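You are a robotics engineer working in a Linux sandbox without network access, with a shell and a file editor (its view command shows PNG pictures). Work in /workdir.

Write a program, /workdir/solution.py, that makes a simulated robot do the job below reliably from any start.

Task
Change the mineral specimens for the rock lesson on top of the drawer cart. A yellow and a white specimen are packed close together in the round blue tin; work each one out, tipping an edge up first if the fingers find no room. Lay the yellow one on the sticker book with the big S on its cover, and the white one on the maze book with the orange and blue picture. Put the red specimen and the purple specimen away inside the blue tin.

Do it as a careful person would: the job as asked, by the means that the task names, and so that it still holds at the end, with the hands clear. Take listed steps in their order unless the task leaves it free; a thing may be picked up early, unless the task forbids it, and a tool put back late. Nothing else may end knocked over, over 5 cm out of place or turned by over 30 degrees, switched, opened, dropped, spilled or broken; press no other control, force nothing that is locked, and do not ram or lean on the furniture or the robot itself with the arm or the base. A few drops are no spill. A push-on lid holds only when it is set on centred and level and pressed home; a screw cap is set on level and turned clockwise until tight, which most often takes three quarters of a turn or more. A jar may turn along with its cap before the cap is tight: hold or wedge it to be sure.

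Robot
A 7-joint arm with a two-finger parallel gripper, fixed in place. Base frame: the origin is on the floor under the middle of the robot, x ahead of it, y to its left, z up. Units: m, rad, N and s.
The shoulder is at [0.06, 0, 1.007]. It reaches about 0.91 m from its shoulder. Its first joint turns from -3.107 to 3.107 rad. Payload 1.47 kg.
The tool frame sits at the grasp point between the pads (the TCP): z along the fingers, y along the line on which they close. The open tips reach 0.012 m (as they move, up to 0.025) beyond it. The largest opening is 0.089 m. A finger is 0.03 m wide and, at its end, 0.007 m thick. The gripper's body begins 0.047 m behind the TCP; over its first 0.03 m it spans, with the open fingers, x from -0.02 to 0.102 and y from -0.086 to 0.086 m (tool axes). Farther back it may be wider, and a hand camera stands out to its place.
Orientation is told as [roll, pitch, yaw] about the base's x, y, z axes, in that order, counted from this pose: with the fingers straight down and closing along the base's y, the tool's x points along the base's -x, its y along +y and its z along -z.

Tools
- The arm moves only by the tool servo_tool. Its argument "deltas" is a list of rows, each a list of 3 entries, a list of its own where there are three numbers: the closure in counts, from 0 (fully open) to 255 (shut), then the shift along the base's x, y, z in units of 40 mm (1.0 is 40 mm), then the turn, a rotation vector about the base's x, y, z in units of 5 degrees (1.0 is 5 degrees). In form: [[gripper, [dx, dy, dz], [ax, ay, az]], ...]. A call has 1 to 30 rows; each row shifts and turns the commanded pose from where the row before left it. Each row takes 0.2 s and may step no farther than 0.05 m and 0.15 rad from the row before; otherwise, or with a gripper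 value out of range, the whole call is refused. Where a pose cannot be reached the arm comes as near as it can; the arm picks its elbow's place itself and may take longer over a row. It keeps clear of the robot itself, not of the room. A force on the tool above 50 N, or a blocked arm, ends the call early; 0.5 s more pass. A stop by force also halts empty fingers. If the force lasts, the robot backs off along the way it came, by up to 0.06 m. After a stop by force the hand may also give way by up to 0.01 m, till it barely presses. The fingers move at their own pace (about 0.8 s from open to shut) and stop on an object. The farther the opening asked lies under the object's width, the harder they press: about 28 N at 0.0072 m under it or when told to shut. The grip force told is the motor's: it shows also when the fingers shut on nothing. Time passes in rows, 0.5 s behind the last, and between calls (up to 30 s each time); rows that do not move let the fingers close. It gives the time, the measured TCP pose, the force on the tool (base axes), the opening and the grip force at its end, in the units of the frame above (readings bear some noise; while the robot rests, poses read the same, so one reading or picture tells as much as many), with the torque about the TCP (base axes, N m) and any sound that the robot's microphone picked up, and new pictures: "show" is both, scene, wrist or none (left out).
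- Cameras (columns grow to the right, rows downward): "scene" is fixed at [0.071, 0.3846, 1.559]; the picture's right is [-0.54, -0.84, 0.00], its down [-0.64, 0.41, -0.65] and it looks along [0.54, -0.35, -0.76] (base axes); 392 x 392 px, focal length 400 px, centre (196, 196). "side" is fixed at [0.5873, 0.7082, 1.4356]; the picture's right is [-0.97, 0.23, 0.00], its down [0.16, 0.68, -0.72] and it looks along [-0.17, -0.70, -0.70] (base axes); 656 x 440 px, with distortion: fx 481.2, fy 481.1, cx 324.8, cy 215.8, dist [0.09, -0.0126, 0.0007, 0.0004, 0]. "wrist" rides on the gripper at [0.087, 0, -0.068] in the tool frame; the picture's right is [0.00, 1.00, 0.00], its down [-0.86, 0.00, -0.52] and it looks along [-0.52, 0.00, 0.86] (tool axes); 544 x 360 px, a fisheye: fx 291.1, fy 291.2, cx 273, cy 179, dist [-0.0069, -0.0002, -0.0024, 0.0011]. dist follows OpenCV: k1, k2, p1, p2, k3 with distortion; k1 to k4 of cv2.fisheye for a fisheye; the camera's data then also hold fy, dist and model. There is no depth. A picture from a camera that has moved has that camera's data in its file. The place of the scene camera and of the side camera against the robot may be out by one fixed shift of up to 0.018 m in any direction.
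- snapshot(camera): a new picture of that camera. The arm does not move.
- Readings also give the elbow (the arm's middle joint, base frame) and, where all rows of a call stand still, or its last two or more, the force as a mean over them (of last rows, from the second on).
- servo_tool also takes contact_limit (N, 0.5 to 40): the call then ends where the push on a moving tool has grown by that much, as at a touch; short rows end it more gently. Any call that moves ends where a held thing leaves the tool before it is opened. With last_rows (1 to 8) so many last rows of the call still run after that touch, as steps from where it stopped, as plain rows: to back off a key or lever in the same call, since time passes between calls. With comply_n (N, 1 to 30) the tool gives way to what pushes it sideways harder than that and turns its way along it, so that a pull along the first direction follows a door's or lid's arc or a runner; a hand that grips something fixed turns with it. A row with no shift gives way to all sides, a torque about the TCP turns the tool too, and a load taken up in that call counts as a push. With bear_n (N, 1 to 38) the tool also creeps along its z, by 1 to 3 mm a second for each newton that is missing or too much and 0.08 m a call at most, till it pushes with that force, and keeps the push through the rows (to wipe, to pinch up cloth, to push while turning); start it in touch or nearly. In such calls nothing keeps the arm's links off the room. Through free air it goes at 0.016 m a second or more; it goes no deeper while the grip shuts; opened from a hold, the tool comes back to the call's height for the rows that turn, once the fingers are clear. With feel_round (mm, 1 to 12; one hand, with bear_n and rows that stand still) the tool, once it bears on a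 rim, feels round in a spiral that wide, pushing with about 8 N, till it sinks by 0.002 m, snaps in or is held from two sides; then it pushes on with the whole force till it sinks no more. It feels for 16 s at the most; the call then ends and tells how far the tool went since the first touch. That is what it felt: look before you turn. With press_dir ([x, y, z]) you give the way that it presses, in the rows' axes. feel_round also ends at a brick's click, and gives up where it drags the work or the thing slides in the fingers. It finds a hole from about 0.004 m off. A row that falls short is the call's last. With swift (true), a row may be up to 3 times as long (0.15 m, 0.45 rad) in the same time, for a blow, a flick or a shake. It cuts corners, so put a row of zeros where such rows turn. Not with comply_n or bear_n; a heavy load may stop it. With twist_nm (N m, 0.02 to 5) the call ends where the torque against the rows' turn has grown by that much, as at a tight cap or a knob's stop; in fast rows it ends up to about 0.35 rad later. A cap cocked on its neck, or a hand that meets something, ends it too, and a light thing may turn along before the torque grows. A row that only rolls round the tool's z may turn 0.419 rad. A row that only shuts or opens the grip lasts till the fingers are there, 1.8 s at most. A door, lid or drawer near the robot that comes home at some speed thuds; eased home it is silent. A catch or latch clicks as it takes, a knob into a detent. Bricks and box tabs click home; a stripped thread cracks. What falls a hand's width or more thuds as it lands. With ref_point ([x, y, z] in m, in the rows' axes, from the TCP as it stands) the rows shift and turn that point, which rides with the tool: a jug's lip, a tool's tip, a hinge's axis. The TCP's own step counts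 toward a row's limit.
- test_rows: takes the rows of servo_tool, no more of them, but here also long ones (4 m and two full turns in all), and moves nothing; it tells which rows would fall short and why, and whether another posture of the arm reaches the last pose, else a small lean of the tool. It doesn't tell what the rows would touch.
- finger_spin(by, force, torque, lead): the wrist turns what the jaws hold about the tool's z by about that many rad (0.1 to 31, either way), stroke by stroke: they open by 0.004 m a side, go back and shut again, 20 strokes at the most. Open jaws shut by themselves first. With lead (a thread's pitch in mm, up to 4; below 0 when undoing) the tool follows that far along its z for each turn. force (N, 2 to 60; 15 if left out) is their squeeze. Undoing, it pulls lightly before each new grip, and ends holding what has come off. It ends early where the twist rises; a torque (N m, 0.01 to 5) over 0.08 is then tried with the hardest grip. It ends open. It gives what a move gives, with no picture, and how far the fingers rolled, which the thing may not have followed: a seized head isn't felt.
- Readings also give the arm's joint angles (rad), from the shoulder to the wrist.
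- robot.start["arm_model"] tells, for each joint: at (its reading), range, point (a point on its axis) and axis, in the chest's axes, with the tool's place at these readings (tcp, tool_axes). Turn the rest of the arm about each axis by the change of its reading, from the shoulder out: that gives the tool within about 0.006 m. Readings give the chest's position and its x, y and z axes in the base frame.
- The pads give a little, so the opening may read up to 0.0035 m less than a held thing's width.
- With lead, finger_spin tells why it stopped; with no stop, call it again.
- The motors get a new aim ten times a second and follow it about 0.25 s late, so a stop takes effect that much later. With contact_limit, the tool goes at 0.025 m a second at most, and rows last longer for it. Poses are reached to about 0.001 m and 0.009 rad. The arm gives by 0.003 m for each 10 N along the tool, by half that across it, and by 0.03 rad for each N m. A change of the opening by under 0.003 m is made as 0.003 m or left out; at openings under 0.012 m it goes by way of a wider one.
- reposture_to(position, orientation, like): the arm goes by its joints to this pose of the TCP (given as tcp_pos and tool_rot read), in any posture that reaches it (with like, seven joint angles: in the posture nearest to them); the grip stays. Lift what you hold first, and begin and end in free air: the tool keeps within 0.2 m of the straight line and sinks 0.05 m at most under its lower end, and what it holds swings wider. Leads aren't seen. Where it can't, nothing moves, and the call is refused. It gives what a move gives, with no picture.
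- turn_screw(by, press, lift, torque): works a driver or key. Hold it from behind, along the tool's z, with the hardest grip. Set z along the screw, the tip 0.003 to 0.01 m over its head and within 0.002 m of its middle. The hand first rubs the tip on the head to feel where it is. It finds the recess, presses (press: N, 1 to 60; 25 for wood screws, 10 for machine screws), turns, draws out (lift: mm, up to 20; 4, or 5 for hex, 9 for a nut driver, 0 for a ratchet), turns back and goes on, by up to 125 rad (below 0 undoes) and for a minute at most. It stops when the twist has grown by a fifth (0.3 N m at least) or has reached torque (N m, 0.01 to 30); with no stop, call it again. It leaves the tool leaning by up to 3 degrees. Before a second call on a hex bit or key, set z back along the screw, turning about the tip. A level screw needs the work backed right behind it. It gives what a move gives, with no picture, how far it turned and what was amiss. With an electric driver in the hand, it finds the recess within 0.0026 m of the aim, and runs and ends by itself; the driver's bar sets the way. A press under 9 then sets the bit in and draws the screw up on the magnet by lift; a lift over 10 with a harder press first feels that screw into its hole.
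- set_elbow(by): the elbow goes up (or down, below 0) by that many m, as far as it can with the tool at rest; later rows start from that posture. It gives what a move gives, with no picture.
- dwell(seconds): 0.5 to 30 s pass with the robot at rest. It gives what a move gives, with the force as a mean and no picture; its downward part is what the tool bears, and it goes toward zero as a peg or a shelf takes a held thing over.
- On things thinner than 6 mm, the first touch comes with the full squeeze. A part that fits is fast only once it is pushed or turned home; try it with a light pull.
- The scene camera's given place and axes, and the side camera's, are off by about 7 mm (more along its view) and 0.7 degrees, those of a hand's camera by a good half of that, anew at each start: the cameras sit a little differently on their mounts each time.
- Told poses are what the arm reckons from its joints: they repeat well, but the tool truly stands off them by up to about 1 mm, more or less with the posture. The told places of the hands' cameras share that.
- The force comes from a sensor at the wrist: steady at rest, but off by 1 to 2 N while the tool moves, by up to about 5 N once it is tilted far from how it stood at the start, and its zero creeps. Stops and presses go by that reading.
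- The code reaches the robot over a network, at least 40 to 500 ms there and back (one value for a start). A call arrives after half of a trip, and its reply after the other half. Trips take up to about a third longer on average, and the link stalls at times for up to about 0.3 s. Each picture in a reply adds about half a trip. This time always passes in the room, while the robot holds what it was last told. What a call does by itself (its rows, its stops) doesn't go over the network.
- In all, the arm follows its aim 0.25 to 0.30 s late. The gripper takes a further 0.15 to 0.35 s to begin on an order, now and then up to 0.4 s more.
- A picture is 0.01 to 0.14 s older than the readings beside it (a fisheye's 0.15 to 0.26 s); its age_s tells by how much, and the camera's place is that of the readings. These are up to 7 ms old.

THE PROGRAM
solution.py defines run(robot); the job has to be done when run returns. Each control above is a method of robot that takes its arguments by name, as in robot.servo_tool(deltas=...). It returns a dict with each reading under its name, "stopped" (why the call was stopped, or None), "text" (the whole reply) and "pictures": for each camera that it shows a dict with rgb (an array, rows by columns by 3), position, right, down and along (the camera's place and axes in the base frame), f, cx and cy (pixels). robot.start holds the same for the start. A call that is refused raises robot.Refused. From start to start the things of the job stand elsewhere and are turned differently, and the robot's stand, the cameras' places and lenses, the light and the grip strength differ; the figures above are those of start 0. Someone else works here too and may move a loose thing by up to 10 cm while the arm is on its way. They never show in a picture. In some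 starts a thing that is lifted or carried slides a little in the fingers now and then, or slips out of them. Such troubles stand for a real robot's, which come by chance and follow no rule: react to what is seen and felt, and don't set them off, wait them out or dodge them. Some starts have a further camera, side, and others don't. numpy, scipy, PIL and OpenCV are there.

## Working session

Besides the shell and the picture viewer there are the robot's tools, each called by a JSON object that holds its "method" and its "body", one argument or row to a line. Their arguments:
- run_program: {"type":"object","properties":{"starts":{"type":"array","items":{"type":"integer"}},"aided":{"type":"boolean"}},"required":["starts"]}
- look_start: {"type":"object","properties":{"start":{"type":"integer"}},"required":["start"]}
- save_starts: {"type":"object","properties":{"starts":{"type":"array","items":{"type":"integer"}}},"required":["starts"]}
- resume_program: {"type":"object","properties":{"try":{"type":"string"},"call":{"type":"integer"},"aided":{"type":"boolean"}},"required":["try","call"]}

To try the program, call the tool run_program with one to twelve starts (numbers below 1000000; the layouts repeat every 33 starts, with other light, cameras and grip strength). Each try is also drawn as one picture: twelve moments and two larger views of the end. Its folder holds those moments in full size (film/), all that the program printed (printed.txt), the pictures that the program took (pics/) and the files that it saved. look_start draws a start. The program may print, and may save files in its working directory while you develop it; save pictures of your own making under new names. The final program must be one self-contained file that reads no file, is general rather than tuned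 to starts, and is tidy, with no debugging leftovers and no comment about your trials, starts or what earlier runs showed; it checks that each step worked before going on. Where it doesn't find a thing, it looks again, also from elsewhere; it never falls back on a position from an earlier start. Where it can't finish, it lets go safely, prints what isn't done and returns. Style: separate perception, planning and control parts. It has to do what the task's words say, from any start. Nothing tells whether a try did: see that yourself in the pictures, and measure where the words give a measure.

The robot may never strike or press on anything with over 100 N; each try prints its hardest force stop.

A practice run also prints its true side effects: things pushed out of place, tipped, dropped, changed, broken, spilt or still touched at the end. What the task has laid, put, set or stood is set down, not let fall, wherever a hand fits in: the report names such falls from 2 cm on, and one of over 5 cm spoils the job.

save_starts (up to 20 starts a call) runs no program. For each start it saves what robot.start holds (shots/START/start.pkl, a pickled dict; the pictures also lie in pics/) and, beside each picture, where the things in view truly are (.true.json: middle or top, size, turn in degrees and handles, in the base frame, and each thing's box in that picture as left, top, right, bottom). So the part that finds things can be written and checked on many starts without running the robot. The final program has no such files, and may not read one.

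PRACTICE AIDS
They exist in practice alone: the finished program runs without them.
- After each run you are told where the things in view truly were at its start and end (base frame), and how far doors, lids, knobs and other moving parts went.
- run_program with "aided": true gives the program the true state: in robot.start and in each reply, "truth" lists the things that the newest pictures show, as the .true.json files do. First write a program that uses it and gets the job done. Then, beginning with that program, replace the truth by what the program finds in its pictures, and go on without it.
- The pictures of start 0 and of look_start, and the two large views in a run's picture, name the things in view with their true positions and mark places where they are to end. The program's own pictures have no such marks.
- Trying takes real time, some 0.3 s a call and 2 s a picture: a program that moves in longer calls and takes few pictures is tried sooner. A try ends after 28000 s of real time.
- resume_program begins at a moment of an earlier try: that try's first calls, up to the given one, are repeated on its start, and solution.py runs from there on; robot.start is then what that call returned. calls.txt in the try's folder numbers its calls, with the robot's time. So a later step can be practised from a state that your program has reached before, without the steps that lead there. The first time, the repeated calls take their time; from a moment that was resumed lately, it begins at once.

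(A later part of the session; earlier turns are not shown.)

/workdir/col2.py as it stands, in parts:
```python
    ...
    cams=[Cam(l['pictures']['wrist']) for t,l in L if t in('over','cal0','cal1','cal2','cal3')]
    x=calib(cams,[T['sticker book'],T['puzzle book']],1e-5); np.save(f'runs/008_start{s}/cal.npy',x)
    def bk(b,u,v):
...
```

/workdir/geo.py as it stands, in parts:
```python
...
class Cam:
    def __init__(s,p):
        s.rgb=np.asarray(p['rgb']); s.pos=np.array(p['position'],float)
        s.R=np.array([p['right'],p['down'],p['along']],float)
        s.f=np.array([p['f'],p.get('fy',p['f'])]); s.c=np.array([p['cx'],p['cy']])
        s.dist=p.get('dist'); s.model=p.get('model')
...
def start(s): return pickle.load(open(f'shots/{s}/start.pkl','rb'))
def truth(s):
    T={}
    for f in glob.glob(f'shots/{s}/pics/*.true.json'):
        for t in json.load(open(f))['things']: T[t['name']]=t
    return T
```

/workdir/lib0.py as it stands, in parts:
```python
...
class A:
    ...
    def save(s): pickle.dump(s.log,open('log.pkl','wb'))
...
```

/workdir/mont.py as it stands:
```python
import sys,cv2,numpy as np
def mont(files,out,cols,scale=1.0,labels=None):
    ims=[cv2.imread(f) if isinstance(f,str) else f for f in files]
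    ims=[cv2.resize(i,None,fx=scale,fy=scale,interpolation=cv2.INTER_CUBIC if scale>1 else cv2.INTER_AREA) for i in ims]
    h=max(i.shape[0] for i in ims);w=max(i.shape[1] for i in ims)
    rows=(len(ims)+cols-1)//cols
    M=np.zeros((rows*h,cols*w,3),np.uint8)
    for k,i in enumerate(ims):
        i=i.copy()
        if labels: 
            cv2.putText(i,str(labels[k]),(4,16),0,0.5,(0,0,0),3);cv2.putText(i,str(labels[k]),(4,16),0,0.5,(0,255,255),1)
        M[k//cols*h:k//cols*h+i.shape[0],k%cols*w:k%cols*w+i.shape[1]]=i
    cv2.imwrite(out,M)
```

View /workdir/v/scenes.png

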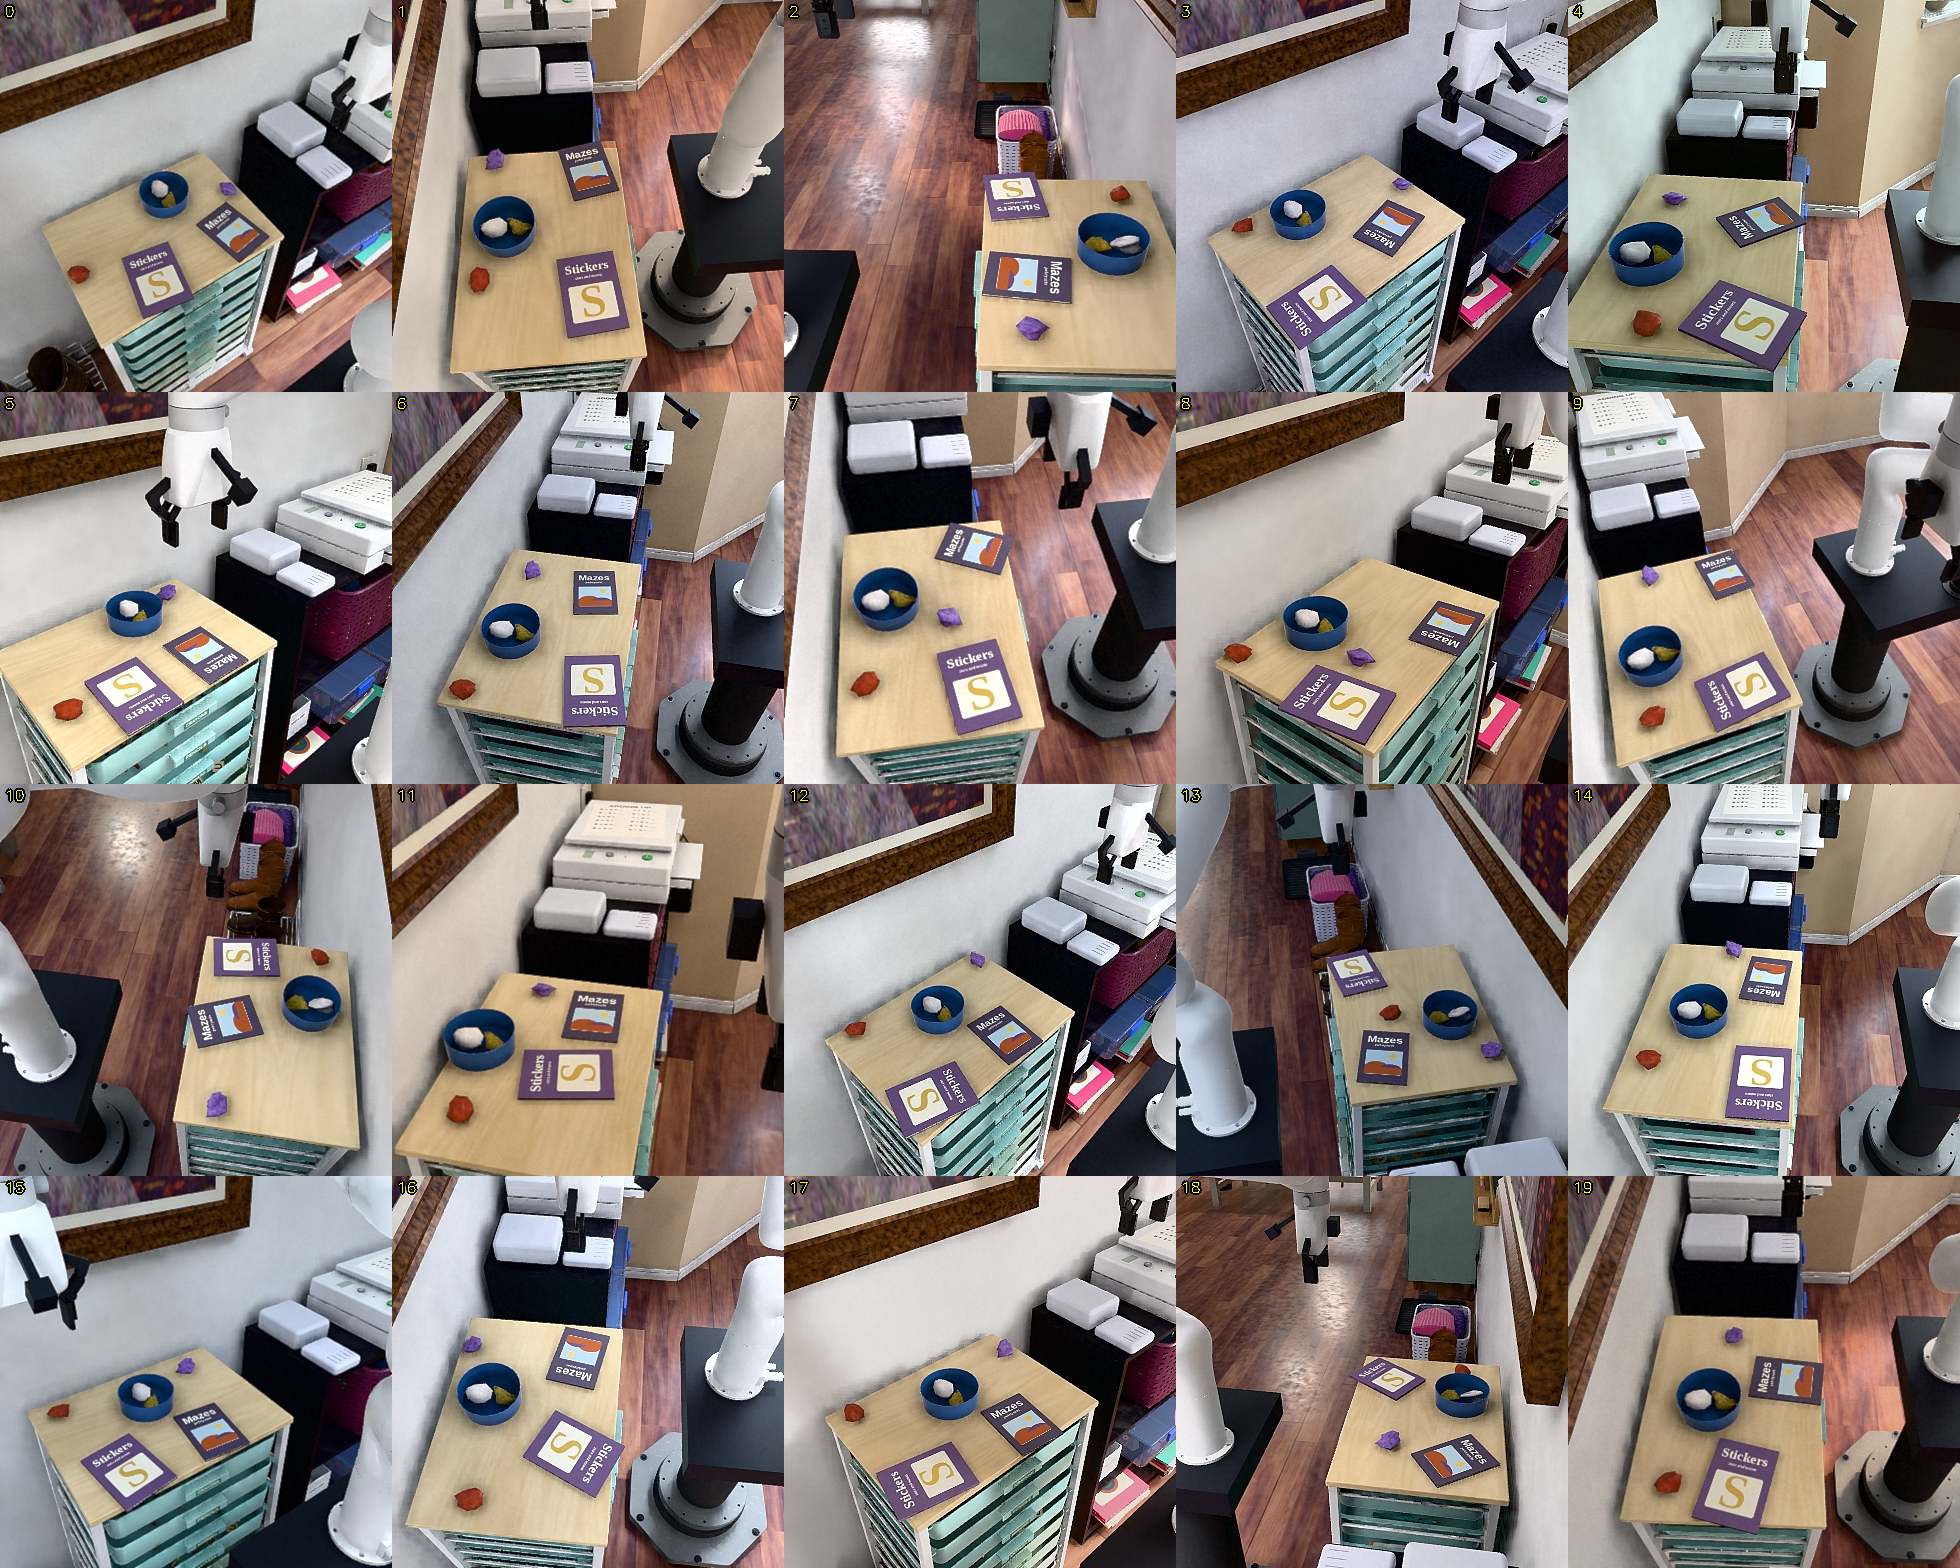

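View /workdir/v/w33.png

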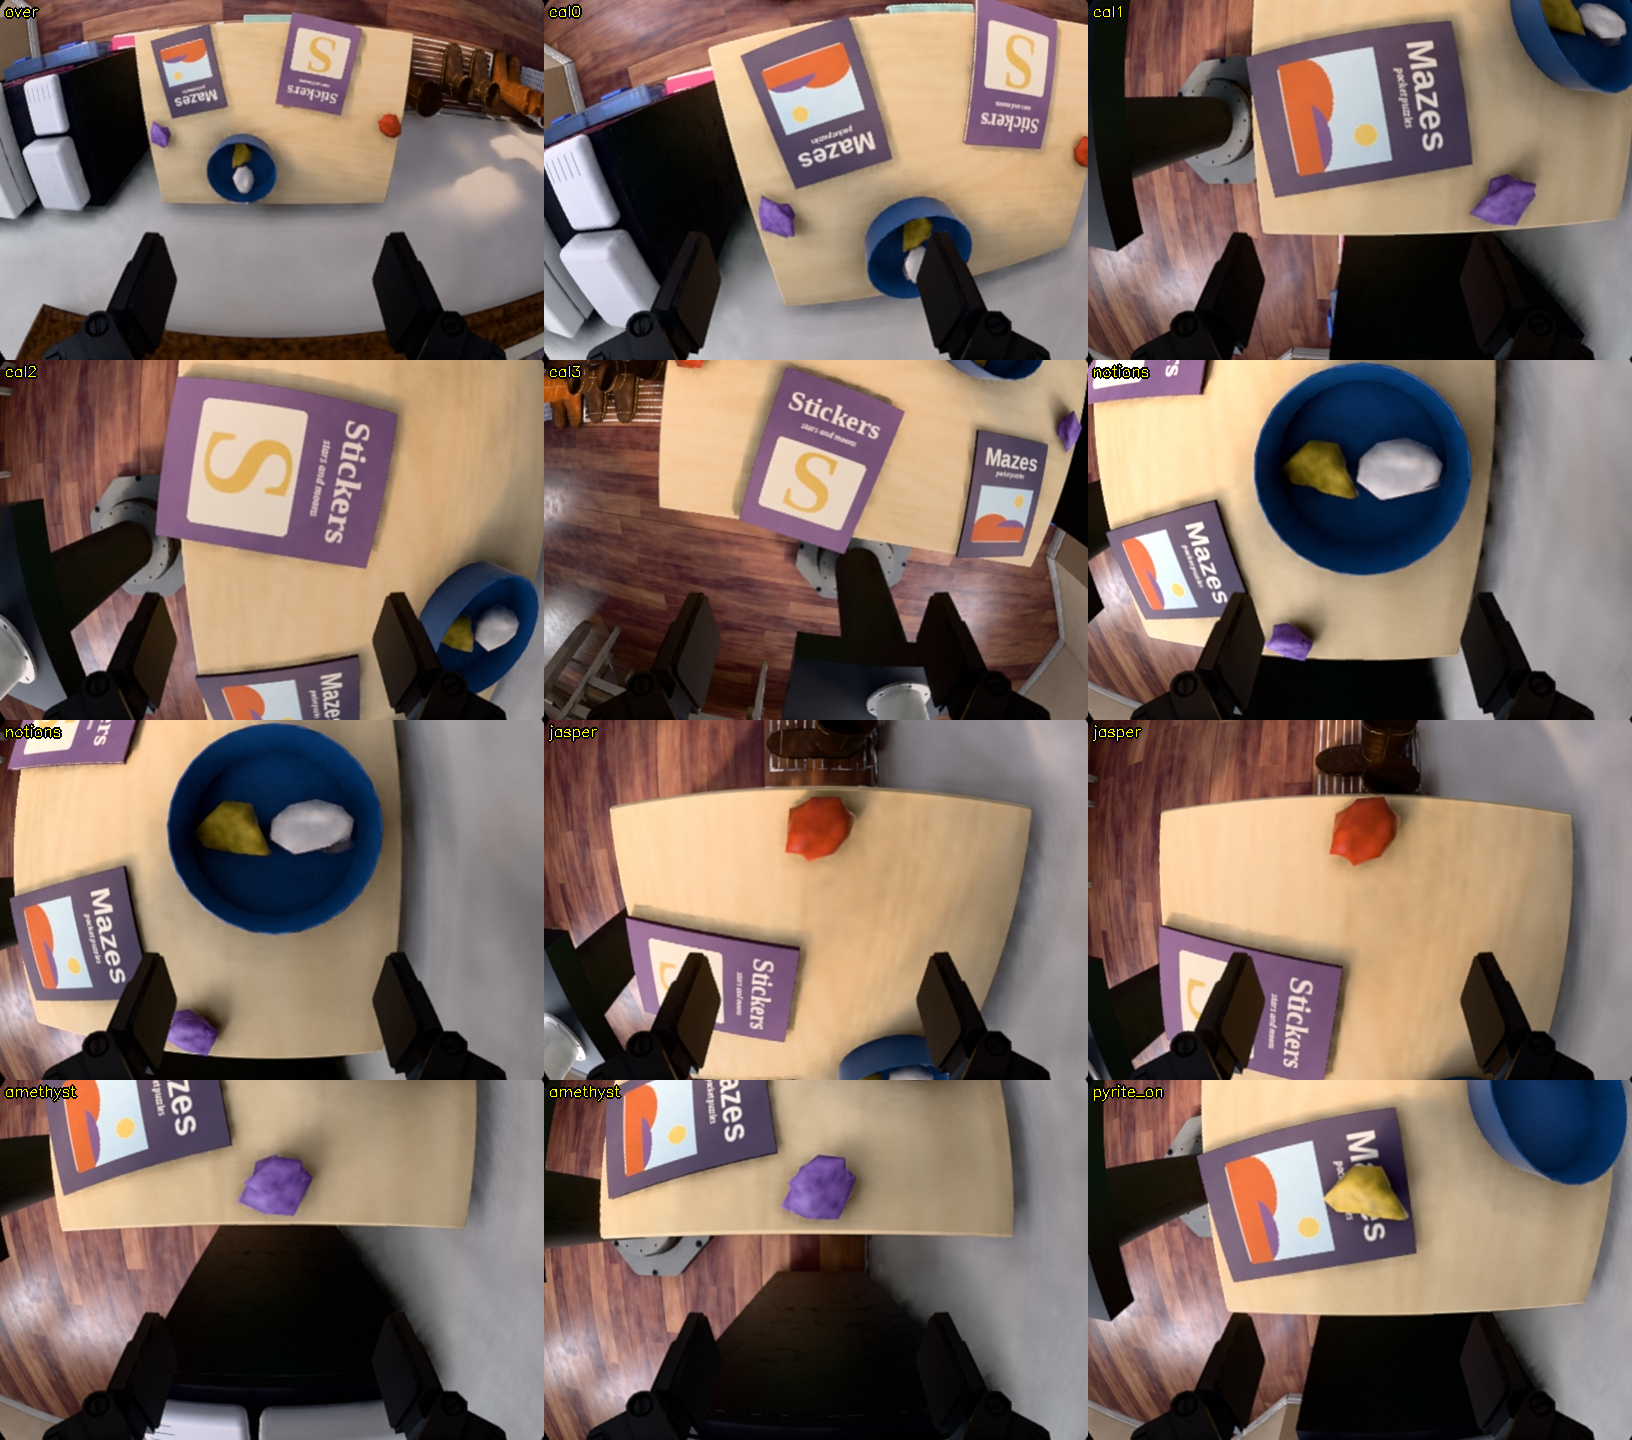

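```bash
mkdir -p /workdir/src && cd /workdir && cat > src/p0_head.py <<'EOF'
"""Change the mineral specimens on the drawer cart.

The yellow and the white specimen go from the blue tin onto their books, then the
red and the purple one go into the tin. The file has three parts: perception
(pictures to places), planning (places to hand poses) and control (moves, checks
and the job itself). Lengths are in metres, angles in radians, all in the base frame.
"""
from dataclasses import dataclass, field, replace

import cv2
import numpy as np
from scipy.optimize import least_squares
from scipy.spatial.transform import Rotation

DEG = np.pi / 180

# The job: where each specimen belongs, and the two steps in their order.
GOALS = {"yellow": "sticker book", "white": "maze book", "red": "tin", "purple": "tin"}
STEPS = (("yellow", "white"), ("red", "purple"))

# Sizes of the furniture and the things.
CART_Z = 0.79
CART_HALF = np.array([0.1675, 0.23])
WALL_GAP = 0.024                    # from the cart's back edge to the wall
FRAME_DEPTH, FRAME_Z = 0.055, 1.09  # the picture frame that stands out from the wall
TIN_OUTER, TIN_INNER = 0.060, 0.056
TIN_FLOOR_Z, TIN_RIM_Z = CART_Z + 0.004, CART_Z + 0.040
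BOOK_HALF = {"maze book": (0.050, 0.070), "sticker book": (0.055, 0.075)}
BOOK_Z = {"maze book": CART_Z + 0.005, "sticker book": CART_Z + 0.006}
STONE_WAIST = 0.012                 # a specimen is widest about this far over its foot

# Printed fields of the covers: half width, lower and upper end (the title is up).
PANEL = (0.041, -0.052, 0.015)
SKY = (0.0375, -0.020, 0.015)
HILLS = (0.0375, -0.048, -0.025)


class Setback(Exception):
    """A step did not work out; the job looks again and makes a new plan."""


def direction(angle):
    return np.array([np.cos(angle), np.sin(angle)])


def axes(angle):
    """Rows: the x and the y axis of a frame that is turned by the angle."""
    return np.array([direction(angle), direction(angle + 90 * DEG)])


def length(vectors):
    return np.linalg.norm(vectors, axis=-1)


@dataclass
class Book:
    name: str
    centre: np.ndarray
    angle: float

    def local(self, xy):
        return (xy - self.centre) @ axes(self.angle).T

    def distance(self, xy):
        """How far points lie outside the cover (below zero: on it)."""
        return (abs(self.local(xy)) - BOOK_HALF[self.name]).max(-1)

    def in_field(self, xy, printed, margin=0.0):
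        half, low, high = printed
        uv = self.local(xy) - (0, (low + high) / 2)
        return (abs(uv) - (half, (high - low) / 2)).max(-1) < margin


@dataclass
class Stone:
    outline: np.ndarray  # convex and anticlockwise
    z: float             # height of the outline

    @property
    def centre(self):
        moments = cv2.moments((self.outline * 1000).astype(np.float32))
        return np.array([moments["m10"], moments["m01"]]) / moments["m00"] / 1000

    def distance(self, xy):
        """How far points lie outside the outline, at least (below zero: inside)."""
        edges = np.roll(self.outline, -1, 0) - self.outline
        normals = edges[:, ::-1] * (1, -1) / length(edges)[:, None]
        return (xy @ normals.T - (self.outline * normals).sum(1)).max(-1)

    def border(self, count=72):
        """Evenly spaced points of the outline."""
        ring = np.vstack([self.outline, self.outline[:1]])
        way = np.r_[0, np.cumsum(length(np.diff(ring, axis=0)))]
        at = np.linspace(0, way[-1], count, endpoint=False)
        return np.stack([np.interp(at, way, ring[:, k]) for k in (0, 1)], 1)


@dataclass
class World:
    """Where things were last seen."""
    cart: np.ndarray
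    tin: np.ndarray = None
    books: dict = field(default_factory=dict)
    stones: dict = field(default_factory=dict)

    @property
    def wall(self):
        return self.cart[0] + CART_HALF[0] + WALL_GAP

    def off_cart(self, xy):
        return (abs(xy - self.cart) - CART_HALF).max(-1)

    def in_tin(self, xy):
        return length(xy - self.tin) < TIN_INNER
EOF
cat > src/p1_perception.py <<'EOF'


# ---------------------------------------------------------------------------
# Perception
# ---------------------------------------------------------------------------

WOOD_RGB = np.array([0.77, 0.685, 0.54])  # the cart's top serves as the colour standard
STONE_AREA = 0.0013


class Picture:
    """A picture with its camera's geometry; `mount` corrects the camera's told pose."""

    def __init__(self, data, mount=np.zeros(6)):
        self.data = data
        self.rgb = cv2.GaussianBlur(np.asarray(data["rgb"], np.float32) / 255, (0, 0), 0.7)
        told = np.array([data["right"], data["down"], data["along"]], float)
        self.position = np.array(data["position"], float) + mount[:3] @ told
        self.axes = Rotation.from_rotvec(mount[3:]).as_matrix() @ told
        self.gain = np.ones(3)

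    def rays(self, xy, z):
        """Points of a level plane in the camera's axes."""
        points = np.concatenate([xy, np.full_like(xy[..., :1], z)], -1)
        return (points - self.position) @ self.axes.T

    def pixels(self, xy, z):
        x, y, depth = np.moveaxis(self.rays(xy, z), -1, 0)
        lens, k = self.data, self.data.get("dist")
        if lens.get("model") == "fisheye":
            radius = np.hypot(x, y) + 1e-12
            angle = np.arctan2(radius, depth)
            scale = angle * np.polyval([*k[::-1], 1], angle ** 2) / radius
            x, y = x * scale, y * scale
        else:
            x, y = x / np.maximum(depth, 1e-3), y / np.maximum(depth, 1e-3)
            if k is not None:
                r2 = np.minimum(x * x + y * y, 2)
                scale = np.polyval([k[4], k[1], k[0], 1], r2)
                x, y = (x * scale + 2 * k[2] * x * y + k[3] * (r2 + 2 * x * x),
                        y * scale + 2 * k[3] * x * y + k[2] * (r2 + 2 * y * y))
        return (np.float32(x * lens["f"] + lens["cx"]),
                np.float32(y * lens.get("fy", lens["f"]) + lens["cy"]))

    def slide(self, xy, z, new_z):
        """Move points along their lines of sight to another height."""
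        eye = self.position
        return eye[:2] + (xy - eye[:2]) * (new_z - eye[2]) / (z - eye[2])

    def balance(self, cart):
        """Take out colour cast and exposure by the look of the cart's wood."""
        view = TopView(self, cart, CART_HALF, CART_Z, 0.004)
        if view.wood.sum() > 50:
            self.gain = self.gain * WOOD_RGB / np.median(view.rgb[view.wood], 0)
        return self


def grid(centre, half, cell):
    counts = np.round(np.broadcast_to(half, 2) / cell)
    lines = [c + np.arange(-n, n + 1) * cell for c, n in zip(centre, counts)]
    return np.stack(np.meshgrid(*lines, indexing="ij"), -1)


class TopView:
    """A picture laid out on a level plane, as if seen from straight above."""

    def __init__(self, picture, centre, half, z, cell):
        self.picture, self.z, self.cell = picture, z, cell
        self.xy = grid(centre, half, cell)
        seen = cv2.remap(picture.rgb, *picture.pixels(self.xy, z), cv2.INTER_LINEAR)
        self.rgb = np.float32(seen * picture.gain)
        self.hue, self.sat, self.val = cv2.split(cv2.cvtColor(self.rgb, cv2.COLOR_RGB2HSV))

    def coloured(self, hue_from, hue_to, sat, val):
        return (((self.hue - hue_from) % 360 < hue_to - hue_from)
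                & (self.sat > sat) & (self.val > val))

    def excess(self, first, second):
        """How much one colour channel exceeds another, whatever the brightness."""
        first, second = (self.rgb[..., "rgb".index(name)] for name in (first, second))
        return (first - second) / (self.val + 1e-3)

    @property
    def wood(self):
        return self.coloured(24, 65, 0.15, 0.35) & (self.sat < 0.5)

    def at(self, z):
        return self.picture.slide(self.xy, self.z, z)

    def morph(self, mask, operation, radius):
        reach = max(1, round(radius / self.cell))
        disc = np.uint8(length(grid((0, 0), reach, 1)) <= reach + 0.3)
        return cv2.morphologyEx(np.uint8(mask), operation, disc) > 0

    def share(self, mask, stencil):
        """For each cell, the share of the stencil round it that lies on the mask."""
        weights = np.float32(stencil) / stencil.sum()
        return cv2.filter2D(np.float32(mask), -1, weights, borderType=cv2.BORDER_CONSTANT)

    def peak(self, score):
        return score.max(), self.xy[np.unravel_index(score.argmax(), score.shape)]

    def contour(self, mask):
        found, _ = cv2.findContours(np.uint8(mask), cv2.RETR_EXTERNAL, cv2.CHAIN_APPROX_NONE)
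        columns, rows = np.vstack(found)[:, 0].T
        return self.xy[rows, columns]


def patches(mask):
    count, labels = cv2.connectedComponents(np.uint8(mask))
    return [labels == k for k in range(1, count)]


def find_cart(picture, centre, half, cell):
    """The middle of the wooden rectangle that is the cart's top, or None."""
    view = TopView(picture, centre, half, CART_Z, cell)
    outside = (abs(grid((0, 0), CART_HALF + 0.02, cell)) - CART_HALF).max(-1)
    wood = view.wood
    score = (view.share(wood, (outside < 0) & (outside > -0.02)) + view.share(wood, outside < 0)
             - view.share(wood, outside > 0))
    best, middle = view.peak(score)
    return middle if best > 0.85 else None


def find_book(picture, name, cart):
    """The book whose cover design fits the picture best, or None."""
    view = TopView(picture, cart, CART_HALF + 0.05, BOOK_Z[name], 0.0025)
    cover = view.coloured(225, 325, 0.1, 0.15) & (view.val < 0.68)
    pale = (view.sat < 0.32) & (view.val > 0.55) & (view.excess("r", "b") < 0.19)
    orange = view.coloured(5, 30, 0.55, 0.4)
    stencil = grid((0, 0), 0.095, view.cell)

    def fit(angle):
        book = Book(name, np.zeros(2), angle)
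        panel = book.in_field(stencil, PANEL)
        score = view.share(cover, (book.distance(stencil) < 0) & ~panel)
        if name == "maze book":
            score = (2 * score + view.share(pale, book.in_field(stencil, SKY))
                     + 2 * view.share(orange, book.in_field(stencil, HILLS))) / 5
        else:
            lettered = pale | view.coloured(38, 60, 0.38, 0.4)
            score = (2 * score + view.share(lettered, panel)) / 3 - view.share(orange, panel)
        return (*view.peak(score), angle)

    angle = max(map(fit, np.arange(0, 360, 10) * DEG), key=lambda found: found[0])[2]
    score, centre, angle = max(map(fit, angle + np.arange(-8, 9) * DEG), key=lambda found: found[0])
    return Book(name, centre, angle) if score > 0.6 else None


def find_tin(picture, cart):
    """The tin's middle, from the lines of sight that graze its wall, or None."""
    def blue(view):
        return view.morph(view.coloured(195, 232, 0.42, 0.08), cv2.MORPH_OPEN, 0.001)

    wide = TopView(picture, cart, CART_HALF + 0.02, TIN_RIM_Z, 0.003)
    disc = length(grid((0, 0), TIN_OUTER, wide.cell)) < TIN_OUTER
    filled, centre = wide.peak(wide.share(blue(wide), disc))
    if filled < 0.25:
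        return None
    view = TopView(picture, centre, 0.11, TIN_RIM_Z, 0.0007)
    top = view.contour(max(patches(blue(view)), key=np.sum))
    run = picture.slide(top, TIN_RIM_Z, CART_Z) - top

    def miss(middle):
        along = np.clip(((middle - top) * run).sum(1) / (length(run) ** 2 + 1e-12), 0, 1)
        return length(top + run * along[:, None] - middle) - TIN_OUTER

    centre = max(grid(centre, 0.03, 0.003).reshape(-1, 2), key=lambda c: (abs(miss(c)) < 0.003).sum())
    centre = least_squares(miss, centre, loss="cauchy", f_scale=0.001, x_scale=0.001).x
    grazing = (abs(miss(centre)) < 0.0025).sum() * view.cell
    return centre if grazing > 2 * TIN_OUTER else None


def stone_mask(view, colour, world):
    """Cells of the specimen's colour, and cells where a book's print looks much like it."""
    sticker, maze = world.books["sticker book"], world.books["maze book"]
    page = view.at(BOOK_Z["sticker book"])
    on_books = np.minimum(sticker.distance(page), maze.distance(page)) < 0.004
    in_tin = world.in_tin(view.at(TIN_RIM_Z))
    on_cart = (world.off_cart(view.at(CART_Z)) < -0.002) | in_tin
    if colour == "yellow":
        alike = sticker.in_field(page, PANEL)
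        mask = view.coloured(38, 75, 0.35, 0.12) & (view.excess("g", "b") > 0.31)
    elif colour == "white":
        alike = on_books & ~in_tin
        warmth = view.excess("r", "b")
        grey = (view.sat < 0.14) & (view.val > 0.35)
        plain = grey & (warmth > -0.11) & (warmth < 0.04) & (view.val > 0.45)
        shaded = (view.sat < 0.45) & (warmth < 0.14) & (view.val > 0.16)
        mask = np.select([in_tin, alike], [shaded, plain], grey & on_cart)
    elif colour == "red":
        alike = (maze.in_field(page, HILLS, 0.012) & ~in_tin) | ~on_cart
        mask = np.where(alike, view.coloured(-10, 17, 0.68, 0.25), view.coloured(-20, 25, 0.55, 0.12))
    else:
        alike = on_books & ~in_tin
        vivid = (view.excess("b", "r") > 0.19) & (view.excess("b", "g") * view.val > 0.17)
        mask = view.coloured(245, 300, 0.22, 0.15) & (vivid | ~alike)
    return mask, alike


def find_stone(picture, colour, world, centre, half, cell):
    """The specimen of that colour within a rectangle of the cart, or None."""
    view = TopView(picture, centre, half, TIN_FLOOR_Z + STONE_WAIST, cell)
    mask, alike = stone_mask(view, colour, world)
    cores = view.morph(mask & (world.off_cart(view.xy) < 0.015), cv2.MORPH_OPEN, 0.006)
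    last = world.stones.get(colour)

    def likelihood(core):
        size = core.sum() * cell ** 2 / STONE_AREA
        stayed = last is not None and length(view.xy[core].mean(0) - last.centre) < 0.02
        return min(size, 1 / size) * (1.2 if stayed else 1 - 0.55 * alike[core].mean())

    core = max(patches(cores), key=likelihood, default=None)
    if core is None or likelihood(core) < 0.18:
        return None
    near = np.where(alike, view.morph(core, cv2.MORPH_DILATE, 0.003),
                    view.morph(core, cv2.MORPH_DILATE, 0.009))
    whole = max(patches(view.morph(mask & near, cv2.MORPH_OPEN, 0.001)), key=np.sum)
    hull = cv2.convexHull(np.float32(view.contour(whole) * 1000))
    return Stone(cv2.approxPolyDP(hull, 0.3, True)[:, 0].astype(float) / 1000, view.z)


def merge_views(pictures, stones):
    """One outline, at its true height, from the same specimen in two pictures."""
    def apart(z):
        first, second = (p.slide(s.centre, s.z, z) for p, s in zip(pictures, stones))
        return length(first - second)

    z = min(CART_Z + np.arange(0.006, 0.06, 0.0005), key=apart)
    outlines = [p.slide(s.outline, s.z, z) for p, s in zip(pictures, stones)]
    around = direction(np.arange(0, 360, 4) * DEG)
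    mean = np.mean([outline[(outline @ around).argmax(0)] for outline in outlines], 0)
    return Stone(cv2.convexHull(np.float32(mean * 1000))[:, 0].astype(float) / 1000, z)


def still_there(picture, colour, world):
    """Whether the specimen shows where it was last seen."""
    stone = world.stones[colour]
    view = TopView(picture, stone.centre, 0.04, stone.z + 0.004, 0.001)
    return stone_mask(view, colour, world)[0][stone.distance(view.xy) < -0.005].mean() > 0.3


def track_print(pictures, book, reach):
    """Corners of a cover's print, each as a list of (picture number, line of sight)."""
    z, patch = BOOK_Z[book.name], 11
    views = [TopView(picture, book.centre, 0.13, z, 0.0007) for picture in pictures]
    greys = [cv2.GaussianBlur(view.rgb.mean(-1), (0, 0), 0.7) for view in views]
    inside = np.uint8(book.distance(views[0].xy) < -0.008)
    corners = cv2.goodFeaturesToTrack(greys[0], 25, 0.03, 10, mask=inside, blockSize=9)

    def summit(before, at, after):
        return (before - after) / (2 * (before - 2 * at + after) - 1e-9)

    for column, row in [] if corners is None else corners[:, 0].astype(int):
        def window(grey, half):
            return grey[row - half:row + half + 1, column - half:column + half + 1]

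        track = []
        for number, (view, grey) in enumerate(zip(views, greys)):
            match = cv2.matchTemplate(window(grey, patch + reach), window(greys[0], patch),
                                      cv2.TM_CCOEFF_NORMED)
            _, best, _, (j, i) = cv2.minMaxLoc(match)
            if best > 0.85 and 0 < i < 2 * reach and 0 < j < 2 * reach:
                shift = np.array([i + summit(*match[i - 1:i + 2, j]), j + summit(*match[i, j - 1:j + 2])])
                point = view.xy[row, column] + (shift - reach) * view.cell
                track.append((number, view.picture.rays(point, z)))
        if len(track) > 1:
            yield track


def fit_mount(shots, books):
    """How the hand camera truly sits: the correction that makes all views of the covers agree."""
    mount = np.zeros(6)
    for reach in (30, 12, 5):
        pictures = [Picture(shot, mount) for shot in shots]
        tracks = [(BOOK_Z[book.name], track) for book in books
                  for track in track_print(pictures, book, reach)]
        if len(tracks) < 8:
            return None
        sightings = [(k, z, *sight) for k, (z, track) in enumerate(tracks) for sight in track]
        corner, height, number, ray = map(np.array, zip(*sightings))
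        told = [Picture(shot) for shot in shots]
        told_axes = np.array([picture.axes for picture in told])[number]
        told_eye = np.array([picture.position for picture in told])[number]

        def scatter(trial):
            eye = told_eye + trial[:3] @ told_axes
            sight = np.einsum("ni,nij->nj", ray @ Rotation.from_rotvec(trial[3:]).as_matrix(), told_axes)
            hits = (eye + sight * ((height - eye[:, 2]) / sight[:, 2])[:, None])[:, :2]
            means = np.stack([np.bincount(corner, hit) / np.bincount(corner) for hit in hits.T], 1)
            return (hits - means[corner]).ravel()

        mount = least_squares(lambda m: np.r_[scatter(m) / 0.0005, m[:3] / 0.005, m[3:] / 0.01],
                              mount, loss="soft_l1", x_scale=0.001).x
    well_seen = (np.bincount(number) >= 6).sum() >= len(shots) - 1
    return mount if well_seen and np.median(abs(scatter(mount))) < 0.0004 else None
EOF
cat > t_perc.py <<'EOF'
import sys,time,pickle,glob,numpy as np,cv2,types
S=types.ModuleType('S'); sys.modules['S']=S
exec(open('src/p0_head.py').read()+open('src/p1_perception.py').read(),S.__dict__)
from S import *
from geo import start,truth
from mont import mont
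NM={'yellow':'pyrite specimen','white':'quartz specimen','red':'jasper specimen','purple':'amethyst specimen'}
if __name__=='__main__':
  for s in range(20):
    st=start(s); T=truth(s); out=[s,np.round(st['tcp_pos'],2),st['tool_rot'],st['chest position'][2]]
    for c in ('scene','side'):
        if c in st['pictures']:
            p=Picture(st['pictures'][c]); m=find_cart(p,(0.55,0),(0.5,0.8),0.004)
            out.append(None if m is None else np.round(m+[.1675,0],3))
    print(*out)
EOF
python t_perc.py
```

```text
0 [ 0.4  -0.16  1.1 ] [0.0, 0.0, 0.0] 1.007 [0.734 0.164] [0.746 0.164]
1 [ 0.45 -0.22  1.04] [0.002, 0.0, 0.0] 1.0069 [0.638 0.152] [0.638 0.176]
2 [0.17 0.32 1.14] [-0.002, 0.002, 0.002] 1.007 [0.75  0.168] [ 0.382 -0.572]
3 [ 0.39 -0.04  1.07] [0.002, 0.002, -0.002] 1.0069 [0.706 0.164] [0.702 0.164]
4 [0.39 0.03 1.05] [0.0, 0.0, 0.0] 1.0071 [ 0.382 -0.396] [0.698 0.16 ]
5 [0.4  0.12 1.07] [-0.002, -0.002, 0.0] 1.0069 [0.682 0.168] [0.698 0.164]
6 [ 0.39 -0.05  1.06] [0.0, 0.0, -0.002] 1.007 [ 0.382 -0.572] [0.686 0.204]
7 [0.36 0.14 1.09] [-0.002, 0.002, 0.0] 1.0072 [0.75  0.156] [0.738 0.164]
8 [ 0.38 -0.07  1.06] [0.0, 0.0, 0.0] 1.007 [0.686 0.156] [0.686 0.176]
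9 [0.22 0.32 1.09] [0.002, -0.002, 0.0] 1.007 [0.738 0.12 ] [0.746 0.112]
10 [0.38 0.26 1.06] [-0.002, -0.002, 0.003] 1.0069 [0.694 0.112] [0.69  0.108]
11 [0.29 0.39 1.12] [0.0, 0.0, -0.002] 1.0072 [0.738 0.1  ] [0.734 0.116]
12 [ 0.41 -0.22  1.07] [-0.002, 0.0, 0.0] 1.007 [0.674 0.168] [0.706 0.164]
13 [0.33 0.25 1.14] [-0.002, 0.0, -0.002] 1.007 [0.654 0.168] [0.658 0.16 ]
14 [ 0.38 -0.07  1.14] [0.0, 0.0, -0.001] 1.007 [ 0.382 -0.572] [0.742 0.104]
15 [0.36 0.4  1.13] [0.0, 0.0, 0.0] 1.007 [0.658 0.16 ] [0.638 0.16 ]
16 [0.39 0.03 1.13] [0.002, 0.002, -0.002] 1.0071 [0.658 0.152] [0.634 0.164]
17 [ 0.42 -0.19  1.12] [-0.002, -0.002, -0.002] 1.007 [0.722 0.136] [0.71  0.132]
18 [0.26 0.28 1.04] [0.0, 0.0, 0.0] 1.0071 [0.694 0.12 ] [0.702 0.1  ]
19 [0.43 0.   1.14] [0.002, -0.002, -0.002] 1.0071 [0.694 0.156] [0.694 0.16 ]
```

```bash
cd /workdir && python - <<'EOF'
import re
s=open('src/p1_perception.py').read()
a=s.index('def find_cart'); b=s.index('def find_book')
s=s[:a]+'''def find_cart(picture, centre, half, cell):
    """The middle of the wooden rectangle that is the cart's top, or None."""
    view = TopView(picture, centre, half, CART_Z, cell)
    stencil = grid((0, 0), CART_HALF + 0.02, cell)
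    wood, edges = view.wood, []
    for axis in (0, 1):
        beside = abs(stencil[..., 1 - axis]) < CART_HALF[1 - axis]
        for side in (-1, 1):
            beyond = side * stencil[..., axis] - CART_HALF[axis]
            edges.append(view.share(wood, beside & (beyond < 0) & (beyond > -0.02))
                         - view.share(wood, beside & (beyond > 0)))
    best, middle = view.peak(np.prod(np.maximum(edges, 0.01), 0) ** 0.25)
    DBG.append(best)
    return middle if best > 0.25 else None


'''+s[b:]
open('src/p1_perception.py','w').write(s)
s=open('t_perc.py').read()
s=s.replace("from S import *","S.DBG=[]\nfrom S import *").replace("np.round(st['tcp_pos'],2),st['tool_rot'],st['chest position'][2]","").replace("    print(*out)","    print(*out,np.round(DBG[-2:],2))")
open('t_perc.py','w').write(s)
EOF
python t_perc.py
```

```text
0 [0.738 0.16 ] [0.742 0.164] [0.59 0.69]
1 [0.638 0.148] [0.642 0.168] [0.6  0.57]
2 None [0.738 0.156] [0.25 0.52]
3 [0.702 0.164] [0.702 0.168] [0.53 0.58]
4 [0.694 0.18 ] [0.694 0.168] [0.55 0.39]
5 [0.682 0.168] [0.698 0.164] [0.6  0.62]
6 [0.702 0.216] [0.694 0.2  ] [0.61 0.49]
7 [0.746 0.152] [0.746 0.172] [0.63 0.47]
8 [0.694 0.168] [0.682 0.176] [0.36 0.5 ]
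9 [0.738 0.12 ] [0.742 0.12 ] [0.71 0.51]
10 [0.694 0.112] [0.69  0.108] [0.73 0.7 ]
11 [0.746 0.104] [0.738 0.116] [0.51 0.72]
12 [0.674 0.168] [0.702 0.168] [0.58 0.58]
13 [0.654 0.168] [0.658 0.168] [0.72 0.57]
14 [0.738 0.096] [0.742 0.104] [0.63 0.73]
15 [0.65 0.16] [0.638 0.148] [0.53 0.51]
16 [0.658 0.148] [0.638 0.164] [0.72 0.61]
17 [0.706 0.148] [0.698 0.144] [0.33 0.4 ]
18 [0.69  0.132] [0.702 0.104] [0.53 0.58]
19 [0.69 0.16] [0.69 0.16] [0.63 0.65]
```

```bash
cd /workdir && cat > t1.py <<'EOF'
from t_perc import *
ims=[]
for s,c in [(2,'scene'),(8,'scene'),(17,'scene'),(17,'side'),(4,'side')]:
    p=Picture(start(s)['pictures'][c]); v=TopView(p,(.55,.15),(.3,.35),CART_Z,.002)
    im=cv2.cvtColor(np.uint8(np.clip(v.rgb,0,1)*255),cv2.COLOR_RGB2BGR); ims.append(im)
    ims.append(np.uint8(im*v.wood[...,None]))
mont(ims,'v/a.png',4)
EOF
python t1.py
```

```text
(no output)
```

View /workdir/v/a.png

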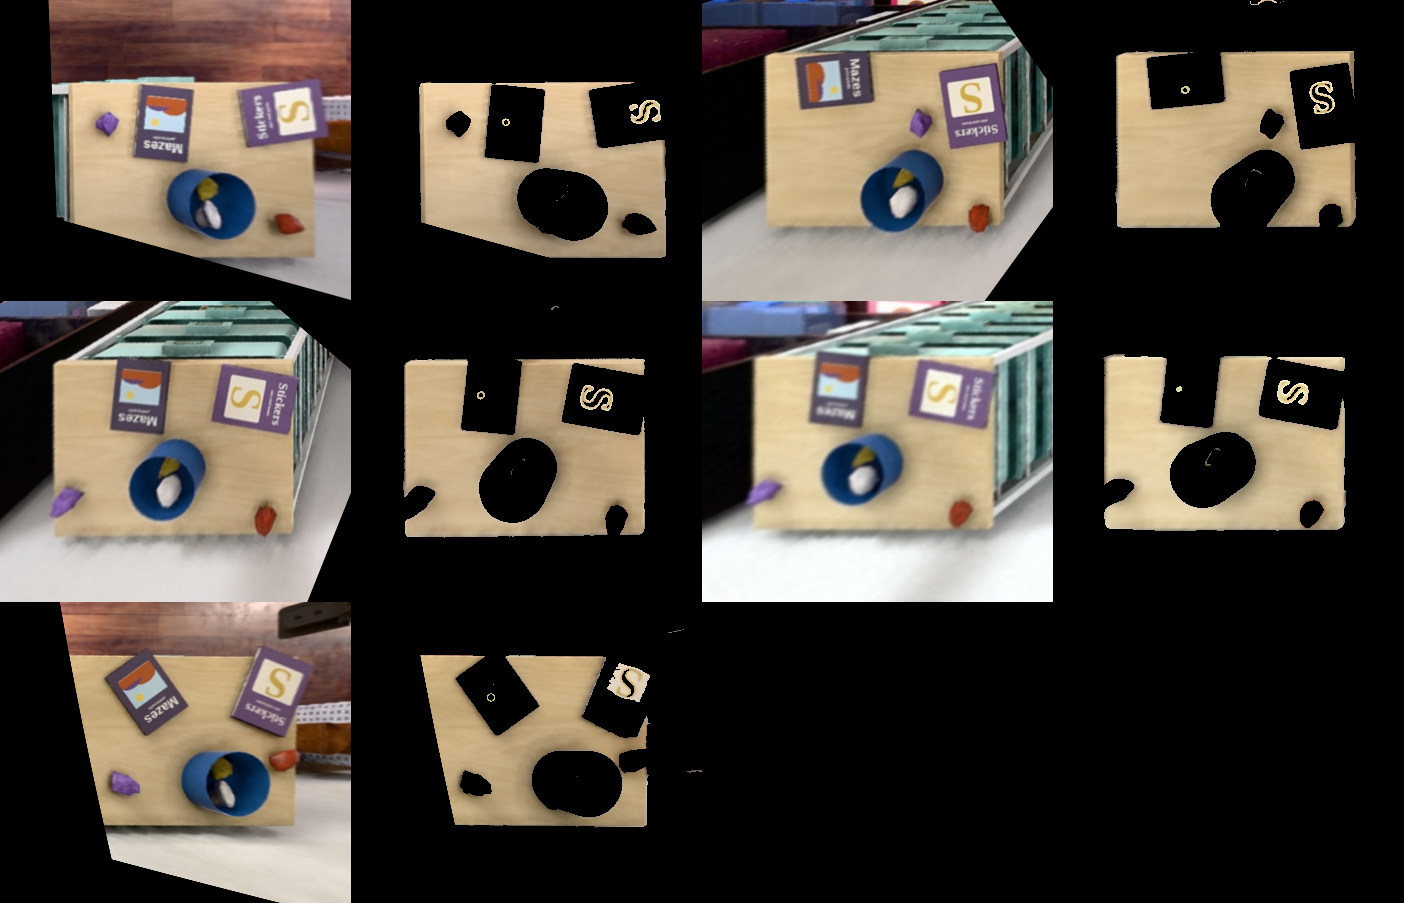

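```bash
cd /workdir && python - <<'EOF'
s=open('src/p1_perception.py').read()
s=s.replace("""    stencil = grid((0, 0), CART_HALF + 0.02, cell)
    wood, edges""","""    strip = 10 * cell
    stencil = grid((0, 0), CART_HALF + strip, cell)
    wood, edges""").replace("(beyond > -0.02))","(beyond > -strip))").replace("best > 0.25 else","best > 0.2 else")
open('src/p1_perception.py','w').write(s)
s=open('t_perc.py').read().replace("0.8),0.004)","0.8),0.005)")
open('t_perc.py','w').write(s)
EOF
python t_perc.py | awk '{printf "%s | ", $0} END {print ""}'
cat > t2.py <<'EOF'
from t_perc import *
def mm(a): return np.round(np.asarray(a)*1000,1)
for d in ['003_start0','003_start5']+[f'004_start{s}' for s in (1,2,3,4,11)]+[f'008_start{s}' for s in (33,38,40,66)]:
    L=pickle.load(open(f'runs/{d}/log.pkl','rb')); s=int(d.split('start')[1])%33; T=truth(s)
    shots=[l['pictures']['wrist'] for t,l in L if t in('over','cal0','cal1','cal2','cal3')]
    t0=time.time()
    cart=find_cart(Picture(start(s)['pictures']['scene']),(0.55,0),(0.5,0.8),0.005)
    p=Picture(shots[0]).balance(cart); cart=find_cart(p,cart,CART_HALF+.08,.002)
    books={n:find_book(p,n,cart) for n in BOOK_Z}; t1=time.time()
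    m=fit_mount(shots,books.values()); t2=time.time()
    np.save(f'runs/{d}/mount.npy',m)
    p=Picture(shots[0],m).balance(cart); cart=find_cart(p,cart,CART_HALF+.08,.002)
    W=World(cart,find_tin(p,cart),{n:find_book(p,n,cart) for n in BOOK_Z})
    print(d,'dm',mm(m[:3]-np.load(f'runs/{d}/cal.npy')[:3]),'cart',np.round(cart+[.1675,0],3),round(DBG[-1],2),'tin',mm(W.tin-T['notions tin']['centre'][:2]),'t %.1f %.1f'%(t1-t0,t2-t1))
    o=[]
    for n,k in (('maze book','puzzle book'),('sticker book','sticker book')):
        o+=[mm(W.books[n].centre-T[k]['centre'][:2]),round((W.books[n].angle/DEG-T[k]['yaw']+180)%360-180)]
    for c in NM:
        st=find_stone(p,c,W,cart,CART_HALF+.03,.0015); o+=[c[0],None if st is None else mm(st.centre-T[NM[c]]['centre'][:2])]
    print('   ',*o)
EOF
python t2.py
```

```text
0 [0.738 0.16 ] [0.742 0.165] [0.7  0.73] | 1 [0.633 0.15 ] [0.638 0.17 ] [0.66 0.61] | 2 [0.753 0.185] [0.738 0.155] [0.52 0.7 ] | 3 [0.698 0.165] [0.702 0.17 ] [0.67 0.67] | 4 [0.692 0.18 ] [0.698 0.175] [0.61 0.55] | 5 [0.682 0.17 ] [0.698 0.165] [0.69 0.71] | 6 [0.702 0.215] [0.698 0.2  ] [0.67 0.61] | 7 [0.742 0.155] [0.742 0.17 ] [0.69 0.64] | 8 [0.688 0.17 ] [0.682 0.175] [0.57 0.6 ] | 9 [0.738 0.12 ] [0.742 0.115] [0.66 0.58] | 10 [0.692 0.11 ] [0.688 0.105] [0.69 0.69] | 11 [0.742 0.1  ] [0.742 0.115] [0.74 0.83] | 12 [0.672 0.17 ] [0.698 0.17 ] [0.64 0.67] | 13 [0.653 0.165] [0.658 0.16 ] [0.72 0.61] | 14 [0.738 0.095] [0.742 0.105] [0.68 0.69] | 15 [0.658 0.16 ] [0.638 0.15 ] [0.68 0.73] | 16 [0.658 0.15 ] [0.633 0.165] [0.73 0.71] | 17 [0.702 0.155] [0.698 0.15 ] [0.55 0.62] | 18 [0.692 0.135] [0.702 0.105] [0.69 0.7 ] | 19 [0.692 0.16 ] [0.688 0.16 ] [0.76 0.77] | 
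003_start0 dm [ 0.  0. -0.] cart [0.742 0.166] 0.63 tin [-0.6  1.9] t 0.8 0.6
    [2.  0.5] -1 [ 1.  -0.5] 0 y [ 7.1 -1.7] w [ 3.8 -2.2] r [-4.  -4.6] p [-2.4  4.2]
003_start5 dm [-0.  -0.1  0. ] cart [0.69  0.166] 0.74 tin [-1.7  1.4] t 0.8 0.6
    [-0.5 -1. ] 0 [1.  0.5] 2 y [ 6.9 -1.5] w [ 3.3 -1.8] r [-2.7 -3.6] p [-5.7 -1.1]
004_start1 dm [ 0.  -0.1 -0. ] cart [0.641 0.166] 0.71 tin [-1.   2.7] t 0.8 0.6
    [ 1. -0.] -1 [-1.5  1. ] 0 y [ 6.4 -0. ] w [ 2.7 -0.3] r [-7.9 -0.1] p [-4.4  0.7]
004_start2 dm [ 0.1 -0.   0. ] cart [0.738 0.163] 0.67 tin [-5.5 -0.9] t 0.8 0.5
    [-0.5 -2. ] -1 [-1.5 -0.5] 0 y [ 4.1 -3.3] w [ 0.8 -2.7] r [-8.4 -6. ] p [-5.3  1.8]
004_start3 dm [-0.1 -0.   0. ] cart [0.692 0.163] 0.6 tin [-3.  -3.1] t 0.8 0.6
    [-0.5 -0.5] -1 [-2.5 -2.5] 1 y [ 5.4 -1.3] w [2.7 0.2] r [-10.   -3.9] p [-3.9  3.3]
004_start4 dm [ 0.1 -0.1 -0. ] cart [0.69  0.166] 0.62 tin [-1.   1.1] t 0.8 0.6
    [0. 1.] 0 [ 0.5 -1. ] 0 y [ 6.2 -0.7] w [4.4 0.4] r [-5.3 -4.7] p [-4.3  2.9]
004_start11 dm [0. 0. 0.] cart [0.742 0.116] 0.77 tin [ 0.1 -0.6] t 0.8 0.6
    [-0.5 -0.5] -1 [1.5 0.5] 0 y [ 9.7 -0.9] w [5.9 0.2] r [-5.8 -3.5] p [-2.8  3.9]
008_start33 dm [-0.  0.  0.] cart [0.74  0.166] 0.74 tin [-3.4  2.4] t 0.8 0.6
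    [0.  0.5] -1 [-1.  -0.5] 0 y [ 3.5 -2.6] w [-0.2 -2.5] r [-3.5 -4.5] p [-2.1  3.8]
008_start38 dm [-0.  0. -0.] cart [0.69  0.166] 0.76 tin [-2.5  2. ] t 0.7 0.5
    [-0.5 -1. ] 0 [-1.5  0.5] 2 y [ 3.4 -0.8] w [-0.5 -0.7] r [-3.3 -4.7] p [-6.  0.]
008_start40 dm [-0.  -0.1 -0. ] cart [0.74  0.165] 0.8 tin [-2.9  1.4] t 0.8 0.5
    [-0.5 -1.5] -2 [-1.   0.5] 0 y [ 3.5 -0.8] w [ 0.9 -0.8] r [-5.8 -1.8] p [-0.3 -1.8]
008_start66 dm [-0. -0. -0.] cart [0.742 0.164] 0.76 tin [-2.5  2. ] t 0.8 0.5
    [ 2.  -1.5] -1 [-1.5  0. ] 0 y [ 3.9 -2.9] w [ 0.1 -3.6] r [-2.7 -4. ] p [-1.5  2.8]
```

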